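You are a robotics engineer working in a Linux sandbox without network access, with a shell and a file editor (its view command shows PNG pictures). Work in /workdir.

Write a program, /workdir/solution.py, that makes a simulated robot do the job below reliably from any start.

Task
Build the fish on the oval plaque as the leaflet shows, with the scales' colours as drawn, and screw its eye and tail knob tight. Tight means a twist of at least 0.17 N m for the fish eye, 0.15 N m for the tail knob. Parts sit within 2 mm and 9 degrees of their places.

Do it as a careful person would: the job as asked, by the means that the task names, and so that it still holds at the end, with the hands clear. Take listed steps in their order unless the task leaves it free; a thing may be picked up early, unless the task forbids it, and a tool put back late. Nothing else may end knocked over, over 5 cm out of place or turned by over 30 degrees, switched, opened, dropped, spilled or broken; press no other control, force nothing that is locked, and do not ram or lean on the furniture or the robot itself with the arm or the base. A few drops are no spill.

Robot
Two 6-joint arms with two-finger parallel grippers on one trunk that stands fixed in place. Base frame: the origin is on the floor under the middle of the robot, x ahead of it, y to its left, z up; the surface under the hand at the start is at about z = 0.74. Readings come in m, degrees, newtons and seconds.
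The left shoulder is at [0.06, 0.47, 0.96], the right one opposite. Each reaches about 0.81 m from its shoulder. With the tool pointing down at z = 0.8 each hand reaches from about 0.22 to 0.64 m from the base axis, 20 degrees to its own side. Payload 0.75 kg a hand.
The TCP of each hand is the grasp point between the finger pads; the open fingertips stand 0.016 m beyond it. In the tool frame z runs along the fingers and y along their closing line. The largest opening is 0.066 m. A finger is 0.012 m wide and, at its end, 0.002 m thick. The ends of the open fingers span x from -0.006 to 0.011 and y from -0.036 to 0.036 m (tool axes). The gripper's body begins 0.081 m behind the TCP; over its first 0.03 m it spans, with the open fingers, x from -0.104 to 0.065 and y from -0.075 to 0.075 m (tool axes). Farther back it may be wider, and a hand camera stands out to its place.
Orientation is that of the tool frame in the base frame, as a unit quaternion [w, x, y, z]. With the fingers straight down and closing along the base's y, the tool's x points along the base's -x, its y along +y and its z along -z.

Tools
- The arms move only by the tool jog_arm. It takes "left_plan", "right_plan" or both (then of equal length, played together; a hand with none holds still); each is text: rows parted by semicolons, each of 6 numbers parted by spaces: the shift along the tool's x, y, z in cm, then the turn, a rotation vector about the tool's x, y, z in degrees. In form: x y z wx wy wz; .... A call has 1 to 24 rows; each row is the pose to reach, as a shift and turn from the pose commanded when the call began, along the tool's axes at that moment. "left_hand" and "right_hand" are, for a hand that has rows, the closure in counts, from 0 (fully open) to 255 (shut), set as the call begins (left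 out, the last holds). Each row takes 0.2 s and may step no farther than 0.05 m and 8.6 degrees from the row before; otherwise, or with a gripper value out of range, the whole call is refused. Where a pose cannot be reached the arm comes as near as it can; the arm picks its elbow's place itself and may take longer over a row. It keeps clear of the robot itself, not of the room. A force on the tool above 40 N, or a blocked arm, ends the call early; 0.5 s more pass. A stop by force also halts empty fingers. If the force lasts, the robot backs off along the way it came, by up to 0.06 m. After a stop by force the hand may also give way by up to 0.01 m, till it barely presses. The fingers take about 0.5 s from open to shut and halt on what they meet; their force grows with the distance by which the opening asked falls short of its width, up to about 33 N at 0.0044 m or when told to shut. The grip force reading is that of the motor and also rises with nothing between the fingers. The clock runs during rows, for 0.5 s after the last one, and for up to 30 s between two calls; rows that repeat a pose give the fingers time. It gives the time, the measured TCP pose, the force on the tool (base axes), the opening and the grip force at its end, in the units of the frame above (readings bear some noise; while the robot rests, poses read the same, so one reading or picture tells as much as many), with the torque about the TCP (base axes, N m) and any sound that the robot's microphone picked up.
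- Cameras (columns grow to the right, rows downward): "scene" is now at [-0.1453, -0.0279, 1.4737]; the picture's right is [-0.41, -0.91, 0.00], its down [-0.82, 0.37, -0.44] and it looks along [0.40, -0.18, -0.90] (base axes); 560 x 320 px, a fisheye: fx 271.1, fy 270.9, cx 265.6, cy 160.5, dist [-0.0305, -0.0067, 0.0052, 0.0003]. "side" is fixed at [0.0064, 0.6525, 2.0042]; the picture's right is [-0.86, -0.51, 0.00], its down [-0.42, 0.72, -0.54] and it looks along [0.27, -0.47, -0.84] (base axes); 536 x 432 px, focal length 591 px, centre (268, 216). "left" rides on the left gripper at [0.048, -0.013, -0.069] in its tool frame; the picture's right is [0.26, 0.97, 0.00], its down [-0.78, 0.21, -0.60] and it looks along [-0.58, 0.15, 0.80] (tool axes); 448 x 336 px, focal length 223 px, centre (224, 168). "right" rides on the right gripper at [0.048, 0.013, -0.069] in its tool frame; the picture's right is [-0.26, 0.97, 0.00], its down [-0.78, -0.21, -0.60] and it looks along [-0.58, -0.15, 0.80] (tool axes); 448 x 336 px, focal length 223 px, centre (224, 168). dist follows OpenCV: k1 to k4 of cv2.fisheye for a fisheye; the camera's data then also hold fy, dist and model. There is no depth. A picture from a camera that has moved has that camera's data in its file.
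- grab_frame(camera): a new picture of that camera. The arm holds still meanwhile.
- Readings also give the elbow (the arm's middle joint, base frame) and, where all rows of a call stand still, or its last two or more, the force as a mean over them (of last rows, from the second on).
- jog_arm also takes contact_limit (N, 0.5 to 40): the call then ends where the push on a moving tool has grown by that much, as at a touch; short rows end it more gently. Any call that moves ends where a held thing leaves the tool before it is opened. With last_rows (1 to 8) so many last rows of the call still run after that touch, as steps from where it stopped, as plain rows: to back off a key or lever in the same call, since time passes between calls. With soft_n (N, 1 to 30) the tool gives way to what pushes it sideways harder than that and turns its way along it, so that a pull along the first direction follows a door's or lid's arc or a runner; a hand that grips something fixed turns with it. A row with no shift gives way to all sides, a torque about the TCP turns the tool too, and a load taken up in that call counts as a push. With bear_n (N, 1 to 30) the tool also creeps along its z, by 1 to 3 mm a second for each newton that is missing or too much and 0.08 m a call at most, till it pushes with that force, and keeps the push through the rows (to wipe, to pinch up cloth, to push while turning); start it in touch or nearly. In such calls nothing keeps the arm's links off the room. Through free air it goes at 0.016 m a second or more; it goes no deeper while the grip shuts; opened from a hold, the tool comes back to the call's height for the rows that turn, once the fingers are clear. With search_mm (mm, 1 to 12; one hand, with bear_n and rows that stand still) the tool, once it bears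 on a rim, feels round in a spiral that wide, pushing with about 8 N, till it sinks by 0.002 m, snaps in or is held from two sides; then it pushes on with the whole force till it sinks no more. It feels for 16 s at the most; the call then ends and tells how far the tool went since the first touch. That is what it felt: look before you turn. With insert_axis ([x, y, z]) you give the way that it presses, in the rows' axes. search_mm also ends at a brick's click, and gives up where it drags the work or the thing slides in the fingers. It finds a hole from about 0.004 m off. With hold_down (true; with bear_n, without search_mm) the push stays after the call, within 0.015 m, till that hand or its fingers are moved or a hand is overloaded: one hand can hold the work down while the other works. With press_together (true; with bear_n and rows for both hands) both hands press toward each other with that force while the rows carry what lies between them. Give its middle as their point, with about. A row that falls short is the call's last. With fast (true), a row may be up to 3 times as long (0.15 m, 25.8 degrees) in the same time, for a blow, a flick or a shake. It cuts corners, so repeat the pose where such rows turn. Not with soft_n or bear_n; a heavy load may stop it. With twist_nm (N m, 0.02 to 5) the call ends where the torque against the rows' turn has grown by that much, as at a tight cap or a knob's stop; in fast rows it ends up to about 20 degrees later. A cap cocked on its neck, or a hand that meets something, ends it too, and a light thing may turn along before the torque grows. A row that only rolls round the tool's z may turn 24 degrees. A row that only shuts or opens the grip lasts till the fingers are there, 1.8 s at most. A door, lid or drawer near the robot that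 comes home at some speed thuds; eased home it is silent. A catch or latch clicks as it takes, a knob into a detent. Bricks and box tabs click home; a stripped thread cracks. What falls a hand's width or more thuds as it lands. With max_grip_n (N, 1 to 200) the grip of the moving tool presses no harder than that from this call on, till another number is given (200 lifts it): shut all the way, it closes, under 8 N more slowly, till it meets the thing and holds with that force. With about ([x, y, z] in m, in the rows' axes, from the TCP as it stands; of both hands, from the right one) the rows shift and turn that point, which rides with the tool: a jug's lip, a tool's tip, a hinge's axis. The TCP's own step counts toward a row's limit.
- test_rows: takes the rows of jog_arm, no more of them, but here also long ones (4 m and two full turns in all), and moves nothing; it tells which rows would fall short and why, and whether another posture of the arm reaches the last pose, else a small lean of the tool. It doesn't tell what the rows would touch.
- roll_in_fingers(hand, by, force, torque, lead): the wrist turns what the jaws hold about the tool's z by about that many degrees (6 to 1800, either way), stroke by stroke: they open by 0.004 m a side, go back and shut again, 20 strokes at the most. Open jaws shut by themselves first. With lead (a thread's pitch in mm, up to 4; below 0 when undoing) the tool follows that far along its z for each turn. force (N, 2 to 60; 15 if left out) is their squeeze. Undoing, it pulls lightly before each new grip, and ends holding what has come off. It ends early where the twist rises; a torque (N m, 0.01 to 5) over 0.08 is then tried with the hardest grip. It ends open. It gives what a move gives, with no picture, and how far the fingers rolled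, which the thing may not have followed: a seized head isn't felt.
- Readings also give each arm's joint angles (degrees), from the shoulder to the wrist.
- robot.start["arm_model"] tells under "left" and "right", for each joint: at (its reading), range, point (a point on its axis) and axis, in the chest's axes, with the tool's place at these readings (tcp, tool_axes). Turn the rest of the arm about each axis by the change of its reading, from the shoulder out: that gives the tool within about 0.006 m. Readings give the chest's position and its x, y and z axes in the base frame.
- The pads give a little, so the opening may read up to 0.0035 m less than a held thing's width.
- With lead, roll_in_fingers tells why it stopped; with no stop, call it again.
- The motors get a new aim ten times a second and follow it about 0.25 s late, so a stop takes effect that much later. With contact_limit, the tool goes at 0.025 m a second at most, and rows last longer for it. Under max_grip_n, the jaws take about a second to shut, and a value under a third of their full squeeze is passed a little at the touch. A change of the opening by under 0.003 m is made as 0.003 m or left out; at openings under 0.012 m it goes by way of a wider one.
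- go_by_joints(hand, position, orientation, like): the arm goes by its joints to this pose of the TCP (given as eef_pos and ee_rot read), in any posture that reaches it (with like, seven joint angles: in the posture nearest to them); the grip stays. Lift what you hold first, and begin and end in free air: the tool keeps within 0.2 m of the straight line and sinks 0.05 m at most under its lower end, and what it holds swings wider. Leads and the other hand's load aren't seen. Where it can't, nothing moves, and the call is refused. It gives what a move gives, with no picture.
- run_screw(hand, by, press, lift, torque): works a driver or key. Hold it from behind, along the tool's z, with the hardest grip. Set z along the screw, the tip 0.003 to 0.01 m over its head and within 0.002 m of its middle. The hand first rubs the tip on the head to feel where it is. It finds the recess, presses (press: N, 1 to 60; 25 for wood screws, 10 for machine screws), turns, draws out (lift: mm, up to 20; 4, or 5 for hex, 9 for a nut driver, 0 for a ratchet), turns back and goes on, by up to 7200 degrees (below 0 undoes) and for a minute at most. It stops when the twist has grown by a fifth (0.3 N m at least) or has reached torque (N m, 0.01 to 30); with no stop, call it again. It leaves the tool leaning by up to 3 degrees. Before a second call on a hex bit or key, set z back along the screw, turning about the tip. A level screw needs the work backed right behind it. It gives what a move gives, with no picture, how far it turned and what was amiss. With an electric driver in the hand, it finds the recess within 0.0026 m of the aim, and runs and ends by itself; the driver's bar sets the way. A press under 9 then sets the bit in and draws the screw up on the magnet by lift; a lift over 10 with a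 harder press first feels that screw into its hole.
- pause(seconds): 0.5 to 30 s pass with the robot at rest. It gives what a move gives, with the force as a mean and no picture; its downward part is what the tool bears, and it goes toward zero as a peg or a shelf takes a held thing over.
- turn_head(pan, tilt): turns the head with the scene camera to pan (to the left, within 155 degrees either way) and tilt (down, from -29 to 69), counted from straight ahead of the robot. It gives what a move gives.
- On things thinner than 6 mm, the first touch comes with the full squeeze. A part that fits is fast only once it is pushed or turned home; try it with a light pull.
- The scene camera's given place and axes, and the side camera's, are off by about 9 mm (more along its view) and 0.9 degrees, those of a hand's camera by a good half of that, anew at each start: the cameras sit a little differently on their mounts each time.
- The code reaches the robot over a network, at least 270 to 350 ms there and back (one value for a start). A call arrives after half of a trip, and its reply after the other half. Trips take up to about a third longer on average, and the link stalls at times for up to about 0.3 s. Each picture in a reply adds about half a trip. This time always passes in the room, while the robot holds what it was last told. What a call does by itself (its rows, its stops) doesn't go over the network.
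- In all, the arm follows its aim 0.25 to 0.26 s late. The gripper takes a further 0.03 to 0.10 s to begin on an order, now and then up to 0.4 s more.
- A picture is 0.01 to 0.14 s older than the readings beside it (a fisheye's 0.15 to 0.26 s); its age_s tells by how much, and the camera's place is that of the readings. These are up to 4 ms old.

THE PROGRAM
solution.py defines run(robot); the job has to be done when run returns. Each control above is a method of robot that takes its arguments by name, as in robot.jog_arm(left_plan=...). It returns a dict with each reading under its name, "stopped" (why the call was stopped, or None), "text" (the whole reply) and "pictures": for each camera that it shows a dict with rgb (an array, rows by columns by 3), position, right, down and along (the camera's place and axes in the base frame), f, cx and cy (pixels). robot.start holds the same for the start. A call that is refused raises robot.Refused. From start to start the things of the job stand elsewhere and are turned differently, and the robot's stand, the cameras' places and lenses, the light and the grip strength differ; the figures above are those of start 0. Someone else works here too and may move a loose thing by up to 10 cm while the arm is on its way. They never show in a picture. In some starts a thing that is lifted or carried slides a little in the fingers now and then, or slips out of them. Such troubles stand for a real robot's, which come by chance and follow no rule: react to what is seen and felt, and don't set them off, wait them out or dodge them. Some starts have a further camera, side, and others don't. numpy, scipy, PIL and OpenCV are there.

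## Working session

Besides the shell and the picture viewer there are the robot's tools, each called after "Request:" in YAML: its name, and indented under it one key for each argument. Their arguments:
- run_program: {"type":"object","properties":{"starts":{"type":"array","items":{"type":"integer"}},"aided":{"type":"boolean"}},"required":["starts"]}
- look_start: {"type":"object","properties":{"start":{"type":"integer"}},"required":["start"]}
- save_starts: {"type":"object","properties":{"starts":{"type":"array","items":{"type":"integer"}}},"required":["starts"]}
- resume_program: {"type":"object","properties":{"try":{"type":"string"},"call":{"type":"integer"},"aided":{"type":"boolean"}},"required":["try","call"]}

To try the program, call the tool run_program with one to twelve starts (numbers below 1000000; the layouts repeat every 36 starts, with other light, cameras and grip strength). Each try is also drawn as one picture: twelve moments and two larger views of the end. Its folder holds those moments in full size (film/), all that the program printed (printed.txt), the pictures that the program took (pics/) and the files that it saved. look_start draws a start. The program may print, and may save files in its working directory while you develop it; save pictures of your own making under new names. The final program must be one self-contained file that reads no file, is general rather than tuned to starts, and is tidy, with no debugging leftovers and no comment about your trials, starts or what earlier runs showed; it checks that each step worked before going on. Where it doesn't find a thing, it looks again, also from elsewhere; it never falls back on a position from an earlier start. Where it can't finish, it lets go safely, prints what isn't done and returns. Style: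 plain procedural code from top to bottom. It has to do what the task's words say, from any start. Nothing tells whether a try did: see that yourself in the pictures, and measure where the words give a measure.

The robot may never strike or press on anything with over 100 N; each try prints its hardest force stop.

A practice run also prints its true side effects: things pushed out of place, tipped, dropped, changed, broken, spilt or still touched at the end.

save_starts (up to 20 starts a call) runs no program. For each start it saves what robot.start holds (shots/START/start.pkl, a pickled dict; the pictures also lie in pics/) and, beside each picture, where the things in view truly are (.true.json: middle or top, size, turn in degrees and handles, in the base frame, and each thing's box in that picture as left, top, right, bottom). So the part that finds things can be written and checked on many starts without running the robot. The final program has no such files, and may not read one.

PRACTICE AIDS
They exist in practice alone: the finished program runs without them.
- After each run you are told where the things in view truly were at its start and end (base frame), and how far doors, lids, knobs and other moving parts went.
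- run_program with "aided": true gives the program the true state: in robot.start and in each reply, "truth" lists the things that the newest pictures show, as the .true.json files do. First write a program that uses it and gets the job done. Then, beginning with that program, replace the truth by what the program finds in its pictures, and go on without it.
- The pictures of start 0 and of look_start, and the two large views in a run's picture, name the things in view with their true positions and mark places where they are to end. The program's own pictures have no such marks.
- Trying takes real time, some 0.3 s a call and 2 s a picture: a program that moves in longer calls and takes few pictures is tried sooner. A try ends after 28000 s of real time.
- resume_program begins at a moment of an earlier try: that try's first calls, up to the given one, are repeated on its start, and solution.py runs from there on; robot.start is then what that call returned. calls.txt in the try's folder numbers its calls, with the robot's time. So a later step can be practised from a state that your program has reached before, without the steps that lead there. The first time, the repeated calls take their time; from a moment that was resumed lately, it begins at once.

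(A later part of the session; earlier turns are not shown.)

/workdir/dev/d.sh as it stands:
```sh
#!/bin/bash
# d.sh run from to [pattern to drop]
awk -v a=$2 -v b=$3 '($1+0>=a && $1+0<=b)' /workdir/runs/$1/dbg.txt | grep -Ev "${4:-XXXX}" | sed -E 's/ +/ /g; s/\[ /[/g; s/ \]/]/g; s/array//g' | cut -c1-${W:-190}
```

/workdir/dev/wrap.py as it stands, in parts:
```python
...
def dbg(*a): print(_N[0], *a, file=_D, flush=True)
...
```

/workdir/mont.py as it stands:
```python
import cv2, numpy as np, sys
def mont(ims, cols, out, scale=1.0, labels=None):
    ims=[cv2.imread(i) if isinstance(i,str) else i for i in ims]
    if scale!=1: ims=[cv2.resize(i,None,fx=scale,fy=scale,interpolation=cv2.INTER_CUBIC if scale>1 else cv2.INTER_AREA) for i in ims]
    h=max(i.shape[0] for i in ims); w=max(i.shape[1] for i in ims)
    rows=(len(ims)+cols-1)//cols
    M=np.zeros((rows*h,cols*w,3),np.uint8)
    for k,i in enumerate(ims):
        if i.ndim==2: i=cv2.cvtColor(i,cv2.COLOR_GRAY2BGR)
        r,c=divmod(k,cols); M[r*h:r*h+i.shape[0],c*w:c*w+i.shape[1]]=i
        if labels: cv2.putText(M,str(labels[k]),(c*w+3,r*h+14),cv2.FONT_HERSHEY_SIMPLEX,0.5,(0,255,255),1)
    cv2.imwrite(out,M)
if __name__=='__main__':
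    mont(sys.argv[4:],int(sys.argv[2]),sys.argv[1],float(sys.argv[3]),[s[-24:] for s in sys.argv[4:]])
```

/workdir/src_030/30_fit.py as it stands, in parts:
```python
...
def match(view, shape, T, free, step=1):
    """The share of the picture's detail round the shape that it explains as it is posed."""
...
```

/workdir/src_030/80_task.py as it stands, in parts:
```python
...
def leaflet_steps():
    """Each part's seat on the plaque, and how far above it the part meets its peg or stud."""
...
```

Request:
run_program:
  starts: [83,92,93,94,95,96,97,98,99,100,101,102]

```text
start 83: the program ran to its end; ended at 1764 s after 878 calls; force stops 0; side effects: none; picture: runs/032_start83/film.png
truly, at the start (base frame, m): oval plaque middle [0.38, -0.209, 0.764], turned -96.0 degrees; fish tail middle [0.631, -0.652, 0.748], turned 78.0 degrees; fish fin middle [0.492, -0.657, 0.749], turned -138.0 degrees; fish fin middle [0.385, -0.667, 0.749], turned 97.0 degrees; teal fish scale middle [0.51, 0.101, 0.75], turned 40.0 degrees; red fish scale middle [0.618, 0.3, 0.75], turned 157.0 degrees; red fish scale middle [0.695, 0.133, 0.75], turned 97.0 degrees; white fish scale middle [0.391, 0.025, 0.751], turned -116.0 degrees; teal fish scale middle [0.617, 0.06, 0.75], turned 62.0 degrees; white fish scale middle [0.572, -0.241, 0.75], turned -42.0 degrees; teal fish scale middle [0.31, 0.214, 0.75], turned -46.0 degrees; red fish scale middle [0.282, 0.103, 0.75], turned -58.0 degrees; red fish scale middle [0.432, 0.285, 0.75], turned -74.0 degrees; teal fish scale middle [0.419, 0.094, 0.75], turned 102.0 degrees; red fish scale middle [0.514, 0.196, 0.75], turned 133.0 degrees; white fish scale middle [0.426, 0.177, 0.75], turned 84.0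 degrees
truly, at the end (base frame, m): oval plaque middle [0.373, -0.214, 0.764], turned -95.0 degrees; fish tail middle [0.381, -0.118, 0.764], turned -95.0 degrees; fish fin middle [0.301, -0.176, 0.765], turned 135.0 degrees; fish fin middle [0.45, -0.189, 0.765], turned 36.0 degrees; teal fish scale middle [0.43, -0.256, 0.766], turned -95.0 degrees; red fish scale middle [0.408, -0.277, 0.766], turned -95.0 degrees; red fish scale middle [0.328, -0.27, 0.766], turned -95.0 degrees; white fish scale middle [0.332, -0.224, 0.766], turned -95.0 degrees; teal fish scale middle [0.31, -0.246, 0.766], turned -95.0 degrees; white fish scale middle [0.412, -0.231, 0.766], turned -95.0 degrees; teal fish scale middle [0.372, -0.228, 0.766], turned -95.0 degrees; red fish scale middle [0.354, -0.203, 0.766], turned -96.0 degrees; red fish scale middle [0.35, -0.249, 0.766], turned -96.0 degrees; teal fish scale middle [0.376, -0.182, 0.766], turned -94.0 degrees; red fish scale middle [0.39, -0.252, 0.766], turned -96.0 degrees; white fish scale middle [0.368, -0.274, 0.766], turned -95.0 degrees
The fish is built: tail knob at 0.32 N m, eye at 0.25 N m
real 3036 s, cpu 279 s

start 92: the program ran to its end; ended at 2069 s after 999 calls; force stops 0; side effects: none; picture: runs/032_start92/film.png
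truly, at the start (base frame, m): oval plaque middle [0.421, -0.118, 0.764], turned -88.0 degrees; fish tail middle [0.549, -0.488, 0.748], turned 2.0 degrees; fish fin middle [0.391, -0.479, 0.749], turned 128.0 degrees; fish fin middle [0.413, -0.612, 0.749], turned 46.0 degrees; teal fish scale middle [0.579, 0.413, 0.75], turned 35.0 degrees; red fish scale middle [0.297, 0.379, 0.75], turned -34.0 degrees; red fish scale middle [0.279, 0.226, 0.751], turned -141.0 degrees; white fish scale middle [0.501, 0.309, 0.75], turned 178.0 degrees; teal fish scale middle [0.493, 0.387, 0.75], turned -61.0 degrees; white fish scale middle [0.648, 0.167, 0.75], turned -152.0 degrees; teal fish scale middle [0.592, 0.012, 0.75], turned -176.0 degrees; red fish scale middle [0.442, 0.12, 0.75], turned 29.0 degrees; red fish scale middle [0.549, 0.213, 0.75], turned -111.0 degrees; teal fish scale middle [0.535, 0.136, 0.751], turned -139.0 degrees; red fish scale middle [0.407, 0.327, 0.75], turned -167.0 degrees; white fish scale middle [0.376, 0.191, 0.75], turned -58.0 degrees
truly, at the end (base frame, m): oval plaque middle [0.417, -0.122, 0.764], turned -86.0 degrees; fish tail middle [0.411, -0.026, 0.764], turned -85.0 degrees; fish fin middle [0.341, -0.096, 0.765], turned 144.0 degrees; fish fin middle [0.49, -0.086, 0.765], turned 44.0 degrees; teal fish scale middle [0.418, -0.136, 0.766], turned -87.0 degrees; red fish scale middle [0.382, -0.184, 0.766], turned -86.0 degrees; red fish scale middle [0.44, -0.158, 0.766], turned -86.0 degrees; white fish scale middle [0.378, -0.139, 0.766], turned -85.0 degrees; teal fish scale middle [0.415, -0.09, 0.766], turned -86.0 degrees; white fish scale middle [0.421, -0.182, 0.766], turned -87.0 degrees; teal fish scale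 middle [0.36, -0.163, 0.766], turned -86.0 degrees; red fish scale middle [0.397, -0.114, 0.766], turned -86.0 degrees; red fish scale middle [0.461, -0.179, 0.766], turned -86.0 degrees; teal fish scale middle [0.48, -0.155, 0.766], turned -86.0 degrees; red fish scale middle [0.4, -0.16, 0.766], turned -86.0 degrees; white fish scale middle [0.458, -0.133, 0.766], turned -87.0 degrees
The fish is built: tail knob at 0.23 N m, eye at 0.23 N m
real 3233 s, cpu 353 s

start 93: the program ran to its end; ended at 1640 s after 858 calls; force stops 0; side effects: none; picture: runs/032_start93/film.png
truly, at the start (base frame, m): oval plaque middle [0.375, -0.298, 0.764], turned -90.0 degrees; fish tail middle [0.617, -0.621, 0.748], turned -91.0 degrees; fish fin middle [0.557, -0.826, 0.749], turned -71.0 degrees; fish fin middle [0.306, -0.735, 0.749], turned -17.0 degrees; teal fish scale middle [0.266, 0.034, 0.751], turned -50.0 degrees; red fish scale middle [0.536, -0.052, 0.75], turned 117.0 degrees; red fish scale middle [0.264, 0.153, 0.75], turned -4.0 degrees; white fish scale middle [0.389, -0.065, 0.75], turned 89.0 degrees; teal fish scale middle [0.556, 0.083, 0.75], turned 14.0 degrees; white fish scale middle [0.603, -0.022, 0.75], turned 1.0 degrees; teal fish scale middle [0.5, 0.18, 0.75], turned 81.0 degrees; red fish scale middle [0.233, -0.041, 0.75], turned -35.0 degrees; red fish scale middle [0.395, 0.061, 0.75], turned -48.0 degrees; teal fish scale middle [0.46, -0.018, 0.75], turned 156.0 degrees; red fish scale middle [0.209, -0.152, 0.751], turned -107.0 degrees; white fish scale middle [0.349, 0.127, 0.75], turned -4.0 degrees
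truly, at the end (base frame, m): oval plaque middle [0.359, -0.305, 0.764], turned -88.0 degrees; fish tail middle [0.356, -0.209, 0.764], turned -88.0 degrees; fish fin middle [0.284, -0.276, 0.765], turned 142.0 degrees; fish fin middle [0.433, -0.272, 0.765], turned 42.0 degrees; teal fish scale middle [0.358, -0.274, 0.766], turned -88.0 degrees; red fish scale middle [0.34, -0.343, 0.766], turned -88.0 degrees; red fish scale middle [0.321, -0.367, 0.766], turned -89.0 degrees; white fish scale middle [0.4, -0.318, 0.766], turned -88.0 degrees; teal fish scale middle [0.42, -0.341, 0.766], turned -88.0 degrees; white fish scale middle [0.361, -0.365, 0.766], turned -88.0 degrees; teal fish scale middle [0.36, -0.32, 0.766], turned -88.0 degrees; red fish scale middle [0.379, -0.296, 0.766], turned -88.0 degrees; red fish scale middle [0.38, -0.342, 0.766], turned -89.0 degrees; teal fish scale middle [0.3, -0.344, 0.766], turned -88.0 degrees; red fish scale middle [0.339, -0.297, 0.766], turned -85.0 degrees; white fish scale middle [0.32, -0.321, 0.766], turned -88.0 degrees
The fish is built: tail knob at 0.35 N m, eye at 0.34 N m
real 2804 s, cpu 264 s

start 94: the program ran to its end; ended at 2118 s after 1029 calls; force stops 0; side effects: none; picture: runs/032_start94/film.png
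truly, at the start (base frame, m): oval plaque middle [0.375, -0.098, 0.764], turned -90.0 degrees; fish tail middle [0.473, -0.345, 0.748], turned -94.0 degrees; fish fin middle [0.576, -0.597, 0.749], turned 142.0 degrees; fish fin middle [0.411, -0.54, 0.749], turned 145.0 degrees; teal fish scale middle [0.436, 0.443, 0.75], turned 86.0 degrees; red fish scale middle [0.545, -0.013, 0.75], turned 50.0 degrees; red fish scale middle [0.552, 0.256, 0.75], turned -64.0 degrees; white fish scale middle [0.549, 0.098, 0.75], turned 110.0 degrees; teal fish scale middle [0.403, 0.22, 0.75], turned -68.0 degrees; white fish scale middle [0.402, 0.316, 0.75], turned 164.0 degrees; teal fish scale middle [0.596, 0.341, 0.75], turned 123.0 degrees; red fish scale middle [0.276, 0.269, 0.75], turned 157.0 degrees; red fish scale middle [0.354, 0.398, 0.75], turned -2.0 degrees; teal fish scale middle [0.478, 0.136, 0.751], turned -101.0 degrees; red fish scale middle [0.389, 0.132, 0.75], turned 125.0 degrees; white fish scale middle [0.256, 0.186, 0.75], turned 76.0 degrees
truly, at the end (base frame, m): oval plaque middle [0.368, -0.102, 0.764], turned -89.0 degrees; fish tail middle [0.366, -0.006, 0.764], turned -88.0 degrees; fish fin middle [0.293, -0.073, 0.765], turned 141.0 degrees; fish fin middle [0.442, -0.069, 0.765], turned 41.0 degrees; teal fish scale middle [0.309, -0.141, 0.766], turned -89.0 degrees; red fish scale middle [0.389, -0.139, 0.766], turned -89.0 degrees; red fish scale middle [0.33, -0.163, 0.766], turned -88.0 degrees; white fish scale middle [0.369, -0.162, 0.766], turned -89.0 degrees; teal fish scale middle [0.367, -0.071, 0.766], turned -89.0 degrees; white fish scale middle [0.409, -0.115, 0.766], turned -89.0 degrees; teal fish scale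 middle [0.429, -0.138, 0.766], turned -88.0 degrees; red fish scale middle [0.349, -0.14, 0.766], turned -89.0 degrees; red fish scale middle [0.409, -0.162, 0.766], turned -90.0 degrees; teal fish scale middle [0.368, -0.116, 0.766], turned -87.0 degrees; red fish scale middle [0.348, -0.094, 0.766], turned -89.0 degrees; white fish scale middle [0.328, -0.117, 0.766], turned -89.0 degrees
The fish is built: tail knob at 0.33 N m, eye at 0.35 N m
real 3325 s, cpu 344 s

start 95: the program ran to its end; ended at 1701 s after 896 calls; force stops 0; side effects: none; picture: runs/032_start95/film.png
truly, at the start (base frame, m): oval plaque middle [0.395, -0.254, 0.764], turned -82.0 degrees; fish tail middle [0.511, -0.57, 0.748], turned 131.0 degrees; fish fin middle [0.728, -0.528, 0.749], turned 120.0 degrees; fish fin middle [0.379, -0.736, 0.749], turned -144.0 degrees; teal fish scale middle [0.326, -0.01, 0.75], turned -31.0 degrees; red fish scale middle [0.389, 0.186, 0.751], turned -80.0 degrees; red fish scale middle [0.342, 0.259, 0.75], turned -157.0 degrees; white fish scale middle [0.281, 0.14, 0.75], turned -114.0 degrees; teal fish scale middle [0.527, 0.071, 0.75], turned 172.0 degrees; white fish scale middle [0.403, 0.036, 0.75], turned -93.0 degrees; teal fish scale middle [0.605, 0.194, 0.75], turned 63.0 degrees; red fish scale middle [0.609, 0.118, 0.75], turned -171.0 degrees; red fish scale middle [0.496, 0.287, 0.75], turned -69.0 degrees; teal fish scale middle [0.592, 0.006, 0.75], turned 168.0 degrees; red fish scale middle [0.602, -0.078, 0.75], turned 69.0 degrees; white fish scale middle [0.536, 0.135, 0.75], turned -96.0 degrees
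truly, at the end (base frame, m): oval plaque middle [0.391, -0.257, 0.764], turned -82.0 degrees; fish tail middle [0.377, -0.161, 0.764], turned -82.0 degrees; fish fin middle [0.312, -0.236, 0.765], turned 148.0 degrees; fish fin middle [0.46, -0.216, 0.765], turned 48.0 degrees; teal fish scale middle [0.386, -0.225, 0.766], turned -82.0 degrees; red fish scale middle [0.37, -0.251, 0.766], turned -82.0 degrees; red fish scale middle [0.416, -0.291, 0.766], turned -82.0 degrees; white fish scale middle [0.353, -0.276, 0.766], turned -82.0 degrees; teal fish scale middle [0.392, -0.271, 0.766], turned -82.0 degrees; white fish scale middle [0.432, -0.265, 0.766], turned -82.0 degrees; teal fish scale middle [0.337, -0.302, 0.766], turned -82.0 degrees; red fish scale middle [0.439, -0.311, 0.766], turned -82.0 degrees; red fish scale middle [0.376, -0.296, 0.766], turned -82.0 degrees; teal fish scale middle [0.455, -0.285, 0.766], turned -82.0 degrees; red fish scale middle [0.36, -0.322, 0.766], turned -82.0 degrees; white fish scale middle [0.399, -0.317, 0.766], turned -82.0 degrees
The fish is built: tail knob at 0.30 N m, eye at 0.20 N m
real 2846 s, cpu 291 s

start 96: the program ran to its end; ended at 1324 s after 698 calls; force stops 0; side effects: none; picture: runs/032_start96/film.png
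truly, at the start (base frame, m): oval plaque middle [0.341, -0.362, 0.764], turned -92.0 degrees; fish tail middle [0.446, -0.647, 0.748], turned -79.0 degrees; fish fin middle [0.624, -0.784, 0.749], turned -70.0 degrees; fish fin middle [0.533, -0.879, 0.749], turned 72.0 degrees; teal fish scale middle [0.344, 0.168, 0.75], turned 78.0 degrees; red fish scale middle [0.266, 0.05, 0.75], turned 103.0 degrees; red fish scale middle [0.29, -0.052, 0.75], turned 142.0 degrees; white fish scale middle [0.429, -0.13, 0.75], turned -120.0 degrees; teal fish scale middle [0.602, -0.143, 0.75], turned -70.0 degrees; white fish scale middle [0.543, 0.03, 0.75], turned 87.0 degrees; teal fish scale middle [0.377, -0.041, 0.75], turned 47.0 degrees; red fish scale middle [0.46, 0.09, 0.75], turned 35.0 degrees; red fish scale middle [0.365, 0.029, 0.75], turned -171.0 degrees; teal fish scale middle [0.548, -0.398, 0.75], turned 112.0 degrees; red fish scale middle [0.358, 0.099, 0.75], turned 21.0 degrees; white fish scale middle [0.528, -0.162, 0.75], turned -105.0 degrees
truly, at the end (base frame, m): oval plaque middle [0.338, -0.362, 0.764], turned -92.0 degrees; fish tail middle [0.341, -0.266, 0.764], turned -92.0 degrees; fish fin middle [0.414, -0.334, 0.765], turned 39.0 degrees; fish fin middle [0.264, -0.329, 0.765], turned 138.0 degrees; teal fish scale middle [0.397, -0.402, 0.766], turned -92.0 degrees; red fish scale middle [0.357, -0.401, 0.766], turned -91.0 degrees; red fish scale middle [0.318, -0.353, 0.766], turned -90.0 degrees; white fish scale middle [0.298, -0.376, 0.766], turned -93.0 degrees; teal fish scale middle [0.277, -0.398, 0.766], turned -91.0 degrees; white fish scale middle [0.336, -0.423, 0.766], turned -92.0 degrees; teal fish scale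 middle [0.339, -0.331, 0.766], turned -92.0 degrees; red fish scale middle [0.296, -0.421, 0.766], turned -92.0 degrees; red fish scale middle [0.317, -0.399, 0.766], turned -91.0 degrees; teal fish scale middle [0.338, -0.377, 0.766], turned -92.0 degrees; red fish scale middle [0.376, -0.424, 0.766], turned -92.0 degrees; white fish scale middle [0.377, -0.378, 0.766], turned -92.0 degrees
The fish is built: tail knob at 0.25 N m, eye at 0.28 N m
real 2370 s, cpu 235 s

start 97: the program ran to its end; ended at 1930 s after 986 calls; force stops 0; side effects: none; picture: runs/032_start97/film.png
truly, at the start (base frame, m): oval plaque middle [0.375, -0.148, 0.764], turned -90.0 degrees; fish tail middle [0.521, -0.399, 0.748], turned 89.0 degrees; fish fin middle [0.58, -0.627, 0.749], turned 107.0 degrees; fish fin middle [0.225, -0.613, 0.749], turned -124.0 degrees; teal fish scale middle [0.288, 0.203, 0.75], turned 166.0 degrees; red fish scale middle [0.414, 0.285, 0.75], turned 10.0 degrees; red fish scale middle [0.392, 0.175, 0.75], turned 176.0 degrees; white fish scale middle [0.489, 0.111, 0.75], turned 126.0 degrees; teal fish scale middle [0.468, 0.187, 0.75], turned -127.0 degrees; white fish scale middle [0.392, 0.429, 0.75], turned 3.0 degrees; teal fish scale middle [0.208, 0.335, 0.75], turned 73.0 degrees; red fish scale middle [0.238, 0.137, 0.75], turned -71.0 degrees; red fish scale middle [0.296, 0.301, 0.751], turned -92.0 degrees; teal fish scale middle [0.394, 0.11, 0.75], turned 94.0 degrees; red fish scale middle [0.333, 0.085, 0.751], turned -100.0 degrees; white fish scale middle [0.516, 0.294, 0.75], turned -102.0 degrees
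truly, at the end (base frame, m): oval plaque middle [0.367, -0.154, 0.764], turned -90.0 degrees; fish tail middle [0.368, -0.058, 0.764], turned -91.0 degrees; fish fin middle [0.442, -0.123, 0.765], turned 41.0 degrees; fish fin middle [0.293, -0.122, 0.765], turned 140.0 degrees; teal fish scale middle [0.367, -0.168, 0.766], turned -90.0 degrees; red fish scale middle [0.407, -0.214, 0.766], turned -90.0 degrees; red fish scale middle [0.387, -0.191, 0.766], turned -90.0 degrees; white fish scale middle [0.407, -0.168, 0.766], turned -90.0 degrees; teal fish scale middle [0.427, -0.191, 0.766], turned -90.0 degrees; white fish scale middle [0.367, -0.214, 0.766], turned -90.0 degrees; teal fish scale middle [0.307, -0.191, 0.766], turned -90.0 degrees; red fish scale middle [0.327, -0.214, 0.766], turned -90.0 degrees; red fish scale middle [0.347, -0.191, 0.766], turned -90.0 degrees; teal fish scale middle [0.367, -0.122, 0.766], turned -90.0 degrees; red fish scale middle [0.347, -0.145, 0.766], turned -90.0 degrees; white fish scale middle [0.327, -0.168, 0.766], turned -90.0 degrees
The fish is built: tail knob at 0.27 N m, eye at 0.27 N m
real 3190 s, cpu 285 s

start 98: the program ran to its end; ended at 1693 s after 875 calls; force stops 0; side effects: none; picture: runs/032_start98/film.png
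truly, at the start (base frame, m): oval plaque middle [0.375, -0.298, 0.764], turned -90.0 degrees; fish tail middle [0.333, -0.784, 0.748], turned 10.0 degrees; fish fin middle [0.448, -0.533, 0.749], turned 86.0 degrees; fish fin middle [0.537, -0.607, 0.749], turned 95.0 degrees; teal fish scale middle [0.336, 0.095, 0.75], turned -3.0 degrees; red fish scale middle [0.592, -0.061, 0.75], turned -113.0 degrees; red fish scale middle [0.213, 0.095, 0.751], turned -113.0 degrees; white fish scale middle [0.409, 0.064, 0.75], turned 65.0 degrees; teal fish scale middle [0.546, 0.031, 0.75], turned 80.0 degrees; white fish scale middle [0.407, 0.189, 0.75], turned 90.0 degrees; teal fish scale middle [0.433, -0.009, 0.75], turned -179.0 degrees; red fish scale middle [0.284, 0.25, 0.75], turned 135.0 degrees; red fish scale middle [0.489, 0.137, 0.75], turned -68.0 degrees; teal fish scale middle [0.446, -0.072, 0.751], turned -115.0 degrees; red fish scale middle [0.366, -0.084, 0.75], turned -7.0 degrees; white fish scale middle [0.3, -0.064, 0.75], turned 97.0 degrees
truly, at the end (base frame, m): oval plaque middle [0.367, -0.303, 0.764], turned -90.0 degrees; fish tail middle [0.367, -0.207, 0.764], turned -90.0 degrees; fish fin middle [0.293, -0.272, 0.765], turned 140.0 degrees; fish fin middle [0.442, -0.271, 0.765], turned 40.0 degrees; teal fish scale middle [0.428, -0.34, 0.766], turned -89.0 degrees; red fish scale middle [0.328, -0.363, 0.766], turned -90.0 degrees; red fish scale middle [0.407, -0.363, 0.766], turned -90.0 degrees; white fish scale middle [0.327, -0.317, 0.766], turned -90.0 degrees; teal fish scale middle [0.308, -0.34, 0.766], turned -90.0 degrees; white fish scale middle [0.367, -0.363, 0.766], turned -90.0 degrees; teal fish scale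 middle [0.368, -0.317, 0.766], turned -90.0 degrees; red fish scale middle [0.347, -0.34, 0.766], turned -90.0 degrees; red fish scale middle [0.387, -0.34, 0.766], turned -90.0 degrees; teal fish scale middle [0.367, -0.271, 0.766], turned -90.0 degrees; red fish scale middle [0.387, -0.294, 0.766], turned -90.0 degrees; white fish scale middle [0.407, -0.317, 0.766], turned -91.0 degrees
The fish is built: tail knob at 0.34 N m, eye at 0.32 N m
real 2898 s, cpu 271 s

start 99: the program ran to its end; ended at 1611 s after 814 calls; force stops 0; side effects: none; picture: runs/032_start99/film.png
truly, at the start (base frame, m): oval plaque middle [0.375, -0.198, 0.764], turned -90.0 degrees; fish tail middle [0.492, -0.482, 0.748], turned 157.0 degrees; fish fin middle [0.263, -0.679, 0.749], turned 132.0 degrees; fish fin middle [0.637, -0.544, 0.749], turned 176.0 degrees; teal fish scale middle [0.539, 0.245, 0.75], turned -1.0 degrees; red fish scale middle [0.417, 0.322, 0.75], turned -107.0 degrees; red fish scale middle [0.28, 0.189, 0.75], turned 151.0 degrees; white fish scale middle [0.382, 0.182, 0.75], turned 11.0 degrees; teal fish scale middle [0.517, 0.046, 0.75], turned -80.0 degrees; white fish scale middle [0.318, 0.067, 0.751], turned -109.0 degrees; teal fish scale middle [0.337, 0.37, 0.75], turned 91.0 degrees; red fish scale middle [0.25, 0.101, 0.751], turned -64.0 degrees; red fish scale middle [0.397, 0.023, 0.75], turned 143.0 degrees; teal fish scale middle [0.47, 0.171, 0.75], turned 18.0 degrees; red fish scale middle [0.345, 0.267, 0.75], turned -158.0 degrees; white fish scale middle [0.271, 0.28, 0.75], turned 155.0 degrees
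truly, at the end (base frame, m): oval plaque middle [0.372, -0.2, 0.764], turned -90.0 degrees; fish tail middle [0.373, -0.104, 0.764], turned -89.0 degrees; fish fin middle [0.447, -0.169, 0.765], turned 40.0 degrees; fish fin middle [0.297, -0.169, 0.765], turned 140.0 degrees; teal fish scale middle [0.372, -0.214, 0.766], turned -91.0 degrees; red fish scale middle [0.332, -0.26, 0.766], turned -91.0 degrees; red fish scale middle [0.392, -0.237, 0.766], turned -90.0 degrees; white fish scale middle [0.332, -0.214, 0.766], turned -90.0 degrees; teal fish scale middle [0.312, -0.237, 0.766], turned -90.0 degrees; white fish scale middle [0.412, -0.214, 0.766], turned -90.0 degrees; teal fish scale middle [0.432, -0.237, 0.766], turned -90.0 degrees; red fish scale middle [0.352, -0.237, 0.766], turned -91.0 degrees; red fish scale middle [0.352, -0.191, 0.766], turned -90.0 degrees; teal fish scale middle [0.372, -0.168, 0.766], turned -90.0 degrees; red fish scale middle [0.412, -0.26, 0.766], turned -90.0 degrees; white fish scale middle [0.372, -0.26, 0.766], turned -90.0 degrees
The fish is built: tail knob at 0.26 N m, eye at 0.27 N m
real 2752 s, cpu 288 s

start 100: the program ran to its end; ended at 1527 s after 813 calls; force stops 0; side effects: none; picture: runs/032_start100/film.png
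truly, at the start (base frame, m): oval plaque middle [0.331, -0.251, 0.764], turned -90.0 degrees; fish tail middle [0.499, -0.513, 0.748], turned -179.0 degrees; fish fin middle [0.533, -0.662, 0.749], turned 67.0 degrees; fish fin middle [0.251, -0.748, 0.749], turned -90.0 degrees; teal fish scale middle [0.459, 0.301, 0.75], turned 158.0 degrees; red fish scale middle [0.432, 0.16, 0.751], turned -93.0 degrees; red fish scale middle [0.218, 0.228, 0.75], turned 150.0 degrees; white fish scale middle [0.295, 0.043, 0.75], turned 71.0 degrees; teal fish scale middle [0.39, 0.032, 0.75], turned -125.0 degrees; white fish scale middle [0.306, -0.033, 0.75], turned 0.0 degrees; teal fish scale middle [0.308, 0.264, 0.75], turned 95.0 degrees; red fish scale middle [0.226, 0.063, 0.75], turned -8.0 degrees; red fish scale middle [0.377, 0.227, 0.751], turned -73.0 degrees; teal fish scale middle [0.513, 0.224, 0.75], turned 68.0 degrees; red fish scale middle [0.602, 0.096, 0.75], turned 42.0 degrees; white fish scale middle [0.515, -0.035, 0.75], turned -119.0 degrees
truly, at the end (base frame, m): oval plaque middle [0.327, -0.252, 0.764], turned -90.0 degrees; fish tail middle [0.327, -0.157, 0.764], turned -87.0 degrees; fish fin middle [0.402, -0.222, 0.765], turned 40.0 degrees; fish fin middle [0.252, -0.222, 0.765], turned 141.0 degrees; teal fish scale middle [0.267, -0.29, 0.766], turned -90.0 degrees; red fish scale middle [0.347, -0.29, 0.766], turned -90.0 degrees; red fish scale middle [0.367, -0.313, 0.766], turned -91.0 degrees; white fish scale middle [0.367, -0.267, 0.766], turned -90.0 degrees; teal fish scale middle [0.327, -0.221, 0.766], turned -90.0 degrees; white fish scale middle [0.327, -0.313, 0.766], turned -89.0 degrees; teal fish scale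 middle [0.327, -0.267, 0.766], turned -90.0 degrees; red fish scale middle [0.347, -0.244, 0.766], turned -90.0 degrees; red fish scale middle [0.307, -0.29, 0.766], turned -91.0 degrees; teal fish scale middle [0.387, -0.29, 0.766], turned -90.0 degrees; red fish scale middle [0.287, -0.313, 0.766], turned -90.0 degrees; white fish scale middle [0.287, -0.267, 0.766], turned -90.0 degrees
The fish is built: tail knob at 0.23 N m, eye at 0.27 N m
real 2740 s, cpu 244 s

start 101: the program ran to its end; ended at 2281 s after 1123 calls; force stops 0; side effects: none; picture: runs/032_start101/film.png
truly, at the start (base frame, m): oval plaque middle [0.375, -0.198, 0.764], turned -90.0 degrees; fish tail middle [0.457, -0.475, 0.748], turned -1.0 degrees; fish fin middle [0.597, -0.658, 0.749], turned 43.0 degrees; fish fin middle [0.401, -0.58, 0.749], turned 179.0 degrees; teal fish scale middle [0.249, 0.1, 0.75], turned -125.0 degrees; red fish scale middle [0.428, 0.199, 0.75], turned 116.0 degrees; red fish scale middle [0.215, 0.228, 0.75], turned -59.0 degrees; white fish scale middle [0.415, 0.063, 0.751], turned -41.0 degrees; teal fish scale middle [0.342, 0.248, 0.75], turned -156.0 degrees; white fish scale middle [0.545, -0.074, 0.75], turned -131.0 degrees; teal fish scale middle [0.613, 0.16, 0.75], turned 106.0 degrees; red fish scale middle [0.62, 0.071, 0.75], turned -67.0 degrees; red fish scale middle [0.444, 0.313, 0.75], turned 3.0 degrees; teal fish scale middle [0.488, 0.088, 0.75], turned -132.0 degrees; red fish scale middle [0.312, 0.021, 0.751], turned -89.0 degrees; white fish scale middle [0.327, 0.162, 0.75], turned 91.0 degrees
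truly, at the end (base frame, m): oval plaque middle [0.371, -0.202, 0.764], turned -89.0 degrees; fish tail middle [0.37, -0.106, 0.764], turned -88.0 degrees; fish fin middle [0.296, -0.172, 0.765], turned 141.0 degrees; fish fin middle [0.445, -0.169, 0.765], turned 41.0 degrees; teal fish scale middle [0.371, -0.17, 0.766], turned -88.0 degrees; red fish scale middle [0.392, -0.239, 0.766], turned -89.0 degrees; red fish scale middle [0.412, -0.261, 0.766], turned -89.0 degrees; white fish scale middle [0.332, -0.217, 0.766], turned -89.0 degrees; teal fish scale middle [0.371, -0.216, 0.766], turned -89.0 degrees; white fish scale middle [0.412, -0.215, 0.766], turned -89.0 degrees; teal fish scale middle [0.312, -0.24, 0.766], turned -88.0 degrees; red fish scale middle [0.332, -0.263, 0.766], turned -89.0 degrees; red fish scale middle [0.352, -0.239, 0.766], turned -89.0 degrees; teal fish scale middle [0.432, -0.238, 0.766], turned -89.0 degrees; red fish scale middle [0.391, -0.193, 0.766], turned -89.0 degrees; white fish scale middle [0.373, -0.262, 0.766], turned -89.0 degrees
The fish is built: tail knob at 0.26 N m, eye at 0.20 N m
real 3922 s, cpu 383 s

start 102: the program ran to its end; ended at 1532 s after 782 calls; force stops 0; side effects: none; picture: runs/032_start102/film.png
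truly, at the start (base frame, m): oval plaque middle [0.375, -0.198, 0.764], turned -90.0 degrees; fish tail middle [0.484, -0.503, 0.748], turned -177.0 degrees; fish fin middle [0.443, -0.635, 0.749], turned -8.0 degrees; fish fin middle [0.338, -0.694, 0.749], turned 27.0 degrees; teal fish scale middle [0.369, 0.276, 0.75], turned -70.0 degrees; red fish scale middle [0.448, 0.033, 0.75], turned -140.0 degrees; red fish scale middle [0.257, 0.178, 0.751], turned -140.0 degrees; white fish scale middle [0.559, 0.16, 0.75], turned -104.0 degrees; teal fish scale middle [0.52, 0.027, 0.75], turned 61.0 degrees; white fish scale middle [0.465, 0.142, 0.75], turned -110.0 degrees; teal fish scale middle [0.396, 0.126, 0.75], turned 110.0 degrees; red fish scale middle [0.218, 0.086, 0.751], turned -85.0 degrees; red fish scale middle [0.302, 0.096, 0.75], turned 161.0 degrees; teal fish scale middle [0.575, 0.232, 0.75], turned -42.0 degrees; red fish scale middle [0.327, 0.026, 0.751], turned -87.0 degrees; white fish scale middle [0.272, 0.295, 0.75], turned 49.0 degrees
truly, at the end (base frame, m): oval plaque middle [0.363, -0.206, 0.764], turned -88.0 degrees; fish tail middle [0.36, -0.11, 0.764], turned -88.0 degrees; fish fin middle [0.288, -0.177, 0.765], turned 142.0 degrees; fish fin middle [0.437, -0.173, 0.765], turned 41.0 degrees; teal fish scale middle [0.424, -0.242, 0.766], turned -89.0 degrees; red fish scale middle [0.344, -0.243, 0.766], turned -88.0 degrees; red fish scale middle [0.404, -0.265, 0.766], turned -88.0 degrees; white fish scale middle [0.365, -0.266, 0.766], turned -89.0 degrees; teal fish scale middle [0.362, -0.174, 0.766], turned -88.0 degrees; white fish scale middle [0.404, -0.219, 0.766], turned -88.0 degrees; teal fish scale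 middle [0.364, -0.22, 0.766], turned -88.0 degrees; red fish scale middle [0.325, -0.267, 0.766], turned -88.0 degrees; red fish scale middle [0.384, -0.242, 0.766], turned -89.0 degrees; teal fish scale middle [0.304, -0.245, 0.766], turned -88.0 degrees; red fish scale middle [0.383, -0.196, 0.766], turned -88.0 degrees; white fish scale middle [0.324, -0.221, 0.766], turned -88.0 degrees
The fish is built: tail knob at 0.23 N m, eye at 0.23 N m
real 2660 s, cpu 242 s
```

```bash
cd /workdir; ls runs/032_start92 | grep -v job_ ; ls runs/032_start92/film | tr '\n' ' '; cat > dev/ev.sh <<'E'
for d in runs/$1_start*; do echo ${d##*start} $(grep -h "INSPECT\|REST!\|DROPPED\|NOT SEATED\|BAD GRIP\|UNFIT\|SEARCH\|NOT SEEN\|MOVED\|LINE UP\|GONE\|FOUND\|stuck" $d/dbg.txt | awk '{print $1":"$2,$3,($2=="FOUND"?$4:"")}' | sed 's/ \[[-0-9. ].*//;s/[0-9]*:stuck/s/;s/[0-9]*:INSPECT!/I/' | tr '\n' ' ' | cut -c1-500); done
E
sh dev/ev.sh 032
```

```text
calls.txt
dbg.txt
film
film.png
log.bin
pics
printed.txt
solution.py
00_0s.png 01_36s.png 02_156s.png 03_218s.png 04_343s.png 05_480s.png 06_740s.png 07_1014s.png 08_1248s.png 09_1459s.png 10_1801s.png 11_2069s.png 100 44:FOUND 18 ['white 525:SEARCH white I
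101 44:FOUND 19 [] s 172:NOT SEEN I s s s s s s s s 710:UNFIT! 710:DROPPED tail I I I I I 814:SEARCH tail I I I I I I I I I I I 912:REST! I s s s
102 44:FOUND 19 []
83 44:FOUND 19 [] 256:BAD GRIP I s s s s s 689:UNFIT! 691:REST! I
92 44:FOUND 19 [] 46:NOT SEEN I 197:DROPPED red I 329:DROPPED teal I 410:DROPPED white I 720:DROPPED red I 745:DROPPED white I 765:REST! I s
93 44:FOUND 18 ['teal 196:BAD GRIP I I I s 660:UNFIT! 662:REST! I
94 44:FOUND 19 [] 46:NOT SEEN I 111:DROPPED tail I 264:DROPPED red I 356:DROPPED teal I 467:DROPPED teal I 598:REST! I I
95 44:FOUND 19 [] 55:DROPPED fin I 351:DROPPED teal I 501:REST! I 525:BAD GRIP I
96 44:FOUND 19 [] 212:NOT SEEN I
97 44:FOUND 19 [] 69:NOT SEEN I 702:UNFIT! 704:REST! I 731:DROPPED tail I 753:REST! I 781:REST! I
98 44:FOUND 19 [] 46:NOT SEEN I I I I I
99 44:FOUND 19 [] 70:NOT SEEN I 114:LINE UP 114:DROPPED tail I 198:BAD GRIP I
```

View /workdir/runs/032_start101/film.png

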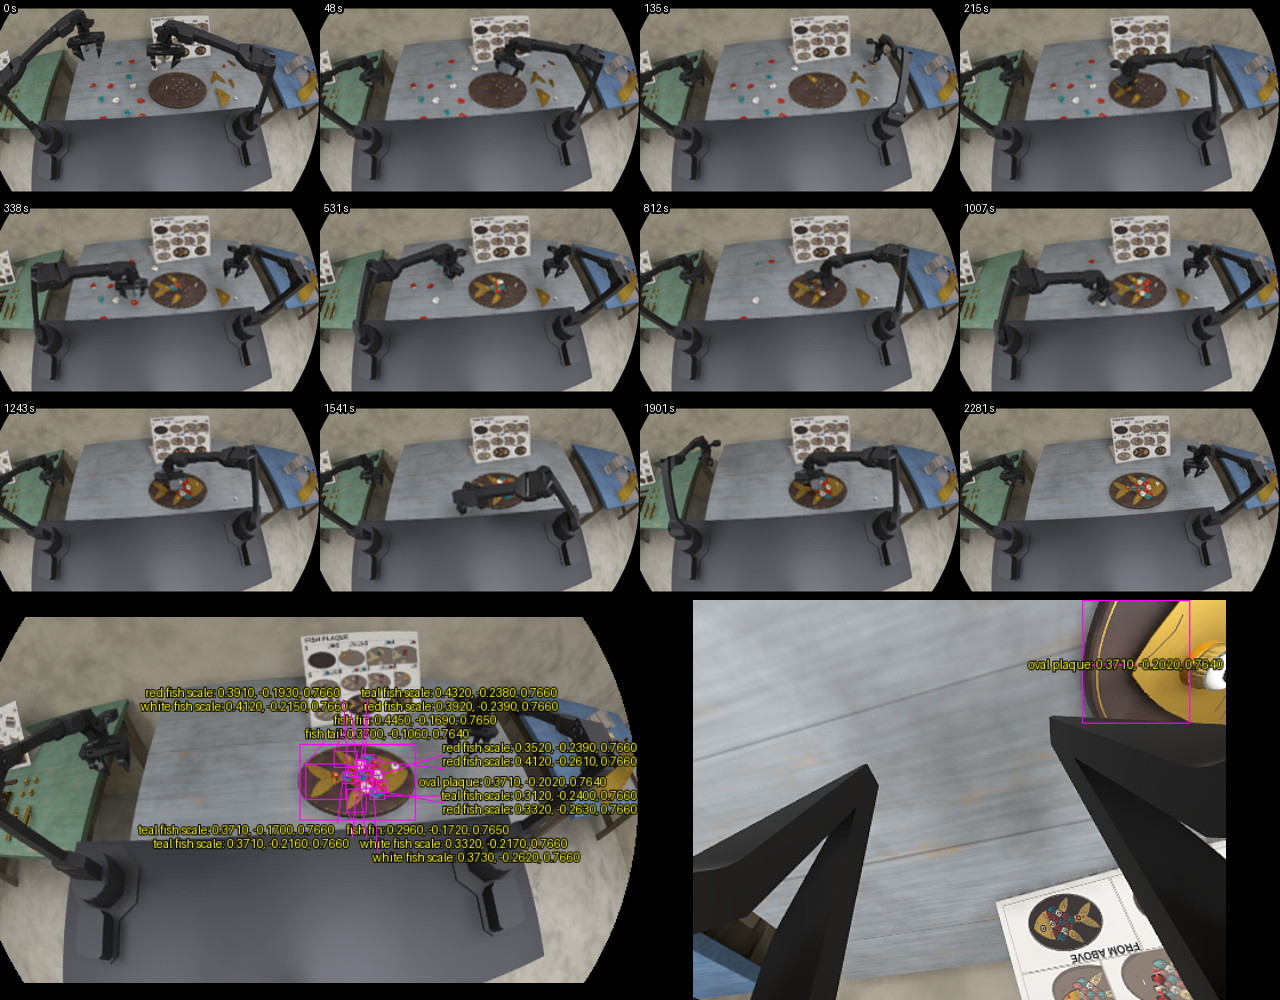

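```bash
cd /workdir && cat > dev/nut.py <<'E'
import sys,re,glob,numpy as np
def vec(s): return np.array(s.replace(',',' ').split(),float)
n=0;ok=0
for run in sorted(sum([glob.glob('/workdir/runs/%s*'%a) for a in sys.argv[1:]],[])):
    cur=None;out=[]
    for l in open(run+'/dbg.txt'):
        m=re.match(r'(\d+) ===== (.*?) \[.*pitch (\d+)',l)
        if m: cur=[m.group(2).split()[-1],m.group(1)]; out.append(cur)
        b=re.findall(r'\[([^\[\]]*)\]',l)
        if ' aim ' in l: held=vec(b[1])
        if ' dab ' in l: cur.append('\n     h%.1f,%.1f,%.1f a%.1f,%.1f d%.1f,%.1f,%.1f/%.0f'%(*held,*vec(b[0]),*vec(b[1])[:3],vec(b[2])[2]))
        if ' wiggled ' in l: cur.append('w%.1f,%.1f,%.1f/%.0f'%(*vec(b[0])[:3],vec(b[1])[2]))
        if ' CATCH ' in l: cur.append('C%.1f,%.1f,%.1f/%.0f'%(*vec(b[0])[:3],vec(b[1])[2]))
        if ' UNFIT' in l: cur.append('UNFIT'+l.split('UNFIT!')[1].strip())
        if ' SLID' in l: cur.append('SLID')
    for c in out:
        if c[0] in ('knob','eye') and any('\n' in x for x in c):
            n+=1
            if sum('\n' in x for x in c)>1 or any('UNFIT' in x for x in c): print(run.split('/')[-1],' '.join(c))
            else: ok+=1
print(ok,'of',n)
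E
python3 dev/nut.py 030 031 032
```

```text
030_start74 eye 732 
     h-1.9,-0.1,17.4 a0.0,0.0 d-0.1,2.8,10.4/11 w1.2,3.6,9.2/8 C4.9,0.9,9.8/6 
     h-1.9,0.0,15.4 a0.0,0.0 d0.5,0.3,6.2/2 C0.1,-0.2,4.3/6
030_start77 eye 795 
     h-2.2,-0.1,19.5 a0.0,0.0 d-0.2,2.2,9.7/11 w0.6,2.6,8.8/9 SLID C7.1,-0.2,10.9/11 
     h-0.4,0.1,16.3 a0.0,0.0 d1.0,0.2,7.0/6 C-0.6,0.5,6.1/1
031_start85 knob 634 
     h0.3,-0.2,18.3 a0.0,0.0 d-1.7,0.2,8.2/13 C-3.4,0.1,8.1/10 SLID 
     h-2.1,-0.4,16.6 a0.0,0.0 d-1.7,1.1,9.5/16 w-0.4,-0.1,4.1/6 C0.0,-0.3,1.1/3
031_start86 eye 789 
     h1.3,-0.1,20.7 a0.0,0.0 d-1.4,-1.8,10.1/15 w-1.8,-2.0,9.9/12 
     h1.3,-0.1,20.4 a0.0,0.0 d-0.6,-0.1,6.5/9 C0.5,-0.2,5.4/15
031_start89 eye 720 
     h0.3,-0.2,18.2 a0.0,0.0 d0.8,-1.5,8.7/13 C0.8,-3.3,8.6/11 
     h0.5,-0.2,18.0 a0.0,0.0 d2.1,-0.2,9.0/14 C1.3,-3.2,8.6/10 
     h0.5,-0.2,17.9 a0.0,0.0 d0.5,-1.6,8.9/12 C0.8,-2.8,8.0/11 
     h0.6,-0.2,17.8 a0.0,-0.8 d0.7,-0.8,8.8/11 C0.6,-3.5,8.2/11 
     h0.5,-0.2,17.9 a0.0,1.0 d-0.4,0.6,5.0/5 SLID C1.4,-0.3,4.8/15
032_start101 knob 630 
     h0.4,-0.4,18.1 a0.0,0.0 d-1.6,-0.7,8.5/11 C-7.9,1.2,11.0/9 
     h0.8,0.4,18.5 a0.0,0.0 d-1.3,-0.8,8.8/9 C-4.4,-1.7,8.0/10 
     h0.8,0.4,18.5 a0.0,0.0 d-0.8,-0.2,8.6/9 C-4.4,-0.6,7.9/10 
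     h0.8,0.4,18.5 a0.0,-0.8 d-0.2,-0.6,7.9/10 C-3.8,-1.5,7.9/8 
     h0.8,0.4,18.5 a0.0,1.0 d-1.6,0.3,7.9/8 C-2.9,-0.4,7.9/9 
     h0.8,0.4,18.5 a-1.2,0.0 d-2.8,-0.7,7.7/8 C-4.4,-0.7,7.6/10 
     h0.8,0.4,18.5 a1.2,0.0 d-0.1,0.4,7.4/8 C-1.1,-1.9,7.5/7 
     h0.1,0.4,18.2 a0.0,-1.5 d-0.8,-2.6,7.4/9 C-5.2,-0.2,7.6/10 UNFIT[ 0.15  0.36 18.19] 179.66586123663146
032_start101 knob 927 
     h-0.4,-0.4,19.1 a0.0,0.0 d-1.7,1.5,8.5/11 C0.5,3.5,6.7/8 
     h-0.4,-0.5,18.6 a0.0,0.0 d-1.2,-0.2,8.1/9 C-0.5,3.1,8.4/8 
     h-0.5,-0.5,18.6 a0.0,0.0 d-0.6,0.8,7.9/7 C0.5,3.1,8.2/8 
     h-0.4,-0.6,18.6 a0.0,-0.8 d-0.7,-1.7,5.4/3 C0.8,-0.8,1.6/8
62 of 69
```

```bash
cd /workdir && sed 's/else: ok+=1/else: ok+=1; S.setdefault(c[0],[]).append(" ".join(re.sub(r".*,","",x.strip()) for x in c[2:] if x!="SLID"))/; s/^n=0;ok=0/n=0;ok=0;S={}/; s/print(run.split.*/pass/; $a for k in S: print(k," | ".join(sorted(S[k])))' dev/nut.py > /tmp/n.py; python3 /tmp/n.py 030 031 032; python3 - <<'E'
exec(open('/workdir/dev/lib.py').read())
print([(s.kind.name,s.entry) for s in leaflet_steps()[-2:]])
E
W=120 dev/d.sh 032_start101 700 927 ' fit |sighted' | cut -c1-110; grep -h -B6 UNFIT runs/032_start{83,93,97}/dbg.txt | grep -v "track_\|^--" | cut -c1-120
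```

```text
62 of 69
knob 3.9/-2 3.3/6 | 4.2/5 3.1/5 | 4.5/2 3.4/10 | 4.5/5 4.2/9 | 4.7/1 1.6/9 | 4.7/3 3.9/10 | 4.7/6 1.8/7 | 4.7/6 4.9/7 | 4.8/4 4.6/10 | 5.2/5 2.4/7 | 5.3/2 3.4/5 | 5.3/3 4.0/8 | 5.3/4 3.2/3 | 5.5/3 4.3/7 | 5.5/3 5.0/12 | 5.5/5 3.9/5 | 5.5/5 5.2/8 | 5.6/2 3.3/7 | 5.7/3 2.9/9 | 5.7/7 3.2/8 | 5.8/2 3.5/7 | 5.8/6 2.7/5 | 6.1/4 3.8/6 | 6.2/2 4.6/11 | 6.4/4 2.9/2 | 6.5/3 4.3/3 | 6.6/8 5.3/7 | 7.2/10 4.2/2 | 8.0/11 2.5/4 | 9.0/10 3.2/4 | 9.1/15 4.4/3 | 9.2/10 4.0/4 2.8/4
eye 5.2/2 5.6/14 | 5.2/4 3.6/11 | 5.3/5 3.8/4 | 5.4/8 4.5/9 | 5.7/6 3.5/14 | 5.7/7 3.7/11 | 5.9/6 4.5/8 | 5.9/7 6.4/7 | 6.0/4 3.6/8 | 6.0/4 4.9/16 | 6.0/6 3.9/7 | 6.0/6 5.4/9 | 6.0/8 3.2/7 | 6.0/8 5.8/7 | 6.1/6 4.4/7 | 6.2/6 5.1/16 | 6.2/7 4.6/11 | 6.2/9 4.2/7 | 6.2/9 6.0/13 | 6.3/6 4.5/12 | 6.3/6 5.8/8 | 6.3/6 5.9/8 | 6.3/7 4.4/11 | 6.3/8 4.0/8 | 6.6/5 5.2/1 | 6.6/8 4.2/4 | 6.7/6 5.2/7 | 7.0/9 6.2/5 | 7.2/11 5.7/4 | 8.5/14 3.8/6
[('tail knob', 0.010200000000000002), ('eye', 0.0104)]
700 aim [-0.08 -0.35 23.62 0.31 0.21 -0.52] held [0.15 0.36 18.19]
702 aim [-1.29 -2.23 13.18 -0.11 0.26 -0.12] held [0.15 0.36 18.19]
703 dab [0. -1.5] 0 [-0.83 -2.57 7.37 -0.29 0.3 -0.08] [0.4, 0.4, 9.3]
705 CATCH [-5.24 -0.24 7.63 0.23 0.33 80.07] [-1.3, -2.6, 9.6]
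706 stuck
707 STOPPED jog_arm stopped in row 4 (right hand): the held thing left the tool; the commanded pose is now the
709 aim [0. 0.82 18.28 0.12 -0.07 -0.44] held [0.15 0.36 18.19]
710 aim [-0.23 0.9 14.19 0. 0.07 -0.16] held [0.15 0.36 18.19]
710 UNFIT! [0.15 0.36 18.19] 179.66586123663146
710 DROPPED tail knob
719 INSPECT! [0.32 -0.13] 0.81 ('tail knob', 161, ([0.32, -0.13, 0.76]))
719 ===== tail knob [0.32 -0.13] right 18.2 pitch 124 False t 1375.8
742 INSPECT! [0.32 -0.13] 0.83 ('tail knob', 5, ([0.32, -0.12, 0.75]))
742 ===== tail knob [0.32 -0.13] right 3.1 pitch 8 False t 1418.2
766 INSPECT! [0.32 -0.13] 0.82 ('tail knob', 164, ([0.32, -0.13, 0.76]))
766 ===== tail knob [0.32 -0.13] left 20.0 pitch 132 False t 1462.0
791 INSPECT! [0.32 -0.12] 0.81 ('tail knob', 170, ([0.32, -0.13, 0.76]))
791 ===== tail knob [0.32 -0.13] right 19.9 pitch 132 False t 1512.5
814 INSPECT! [0.32 -0.13] 0.80 ('tail knob', 7, ([0.32, -0.12, 0.75]))
814 SEARCH tail knob
820 INSPECT! [0.31 -0.18] 0.00 0
824 INSPECT! [0.33 -0.23] 0.00 0
828 INSPECT! [0.41 -0.31] 0.00 0
832 INSPECT! [0.41 -0.08] 0.00 0
838 INSPECT! [0.37 -0.11] 0.00 0
848 INSPECT! [0.4 -0.28] 0.00 0
856 INSPECT! [0.36 -0.24] 0.09 ('tail knob', 79, ([0.35, -0.26, 0.78]))
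860 INSPECT! [0.41 -0.22] 0.00 0
881 INSPECT! [0.35 0.48] 0.00 0
887 INSPECT! [0.44 0.49] 0.00 0
896 INSPECT! [0.6 0.49] 0.00 0
902 ===== tail knob [0.32 -0.12] right 3.4 pitch 12 False t 1777.7
910 grip 0.0206 0.02
912 REST! [0.29 0.] tilt 0 fall 0
915 set down [-0.08 -0.21 1.49 -0.07 0.27 0.21] [-4.6, -8.1, 6.8]
927 INSPECT! [0.29 -0.] 0.65 ('tail knob', 5, ([0.29, 0. , 0.74]))
927 ===== tail knob [0.29 0.] right -1.9 pitch 0 False t 1827.3
689   fit measure_load 689 tail knob 0.32 strain 0.2 x [-0.26 -0.02 -0.08 -0.   -0.23 -0.47]
689   fit measure_load 689 tail knob 0.32 strain 0.1 x [ 0.04  0.03 -0.08  0.5  -2.08  0.11]
689 aim [-0.11 -2.13 14.52 -0.39 -0.08 -0.41] held [-4.47 -0.6  21.  ]
689 UNFIT! [-4.47 -0.6  21.  ] 177.79196490285975
660   fit measure_load 660 tail knob 0.50 strain 0.1 x [ 0.07 -0.1   0.04  0.   -0.17 -0.44]
660   fit measure_load 660 tail knob 0.49 strain 0.2 x [ 0.74 -0.07 -1.54  0.18  0.46  0.28]
660 aim [ 0.38 -0.28 13.39  0.06 -0.14 -0.1 ] held [-3.77 -0.08 18.32]
660 UNFIT! [-3.77 -0.08 18.32] 178.07785226472197
702   fit measure_load 702 tail knob 0.38 strain 0.2 x [ 0.01  0.1  -0.18 -0.16  0.27  0.96]
702   fit measure_load 702 tail knob 0.39 strain 0.1 x [-0.17  0.11 -0.08 -0.43  1.53  1.84]
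702 aim [-0.7   0.95 14.09 -0.13  0.24  1.1 ] held [-4.39 -0.25 20.21]
702 UNFIT! [-4.39 -0.25 20.21] 177.2281104928429
```

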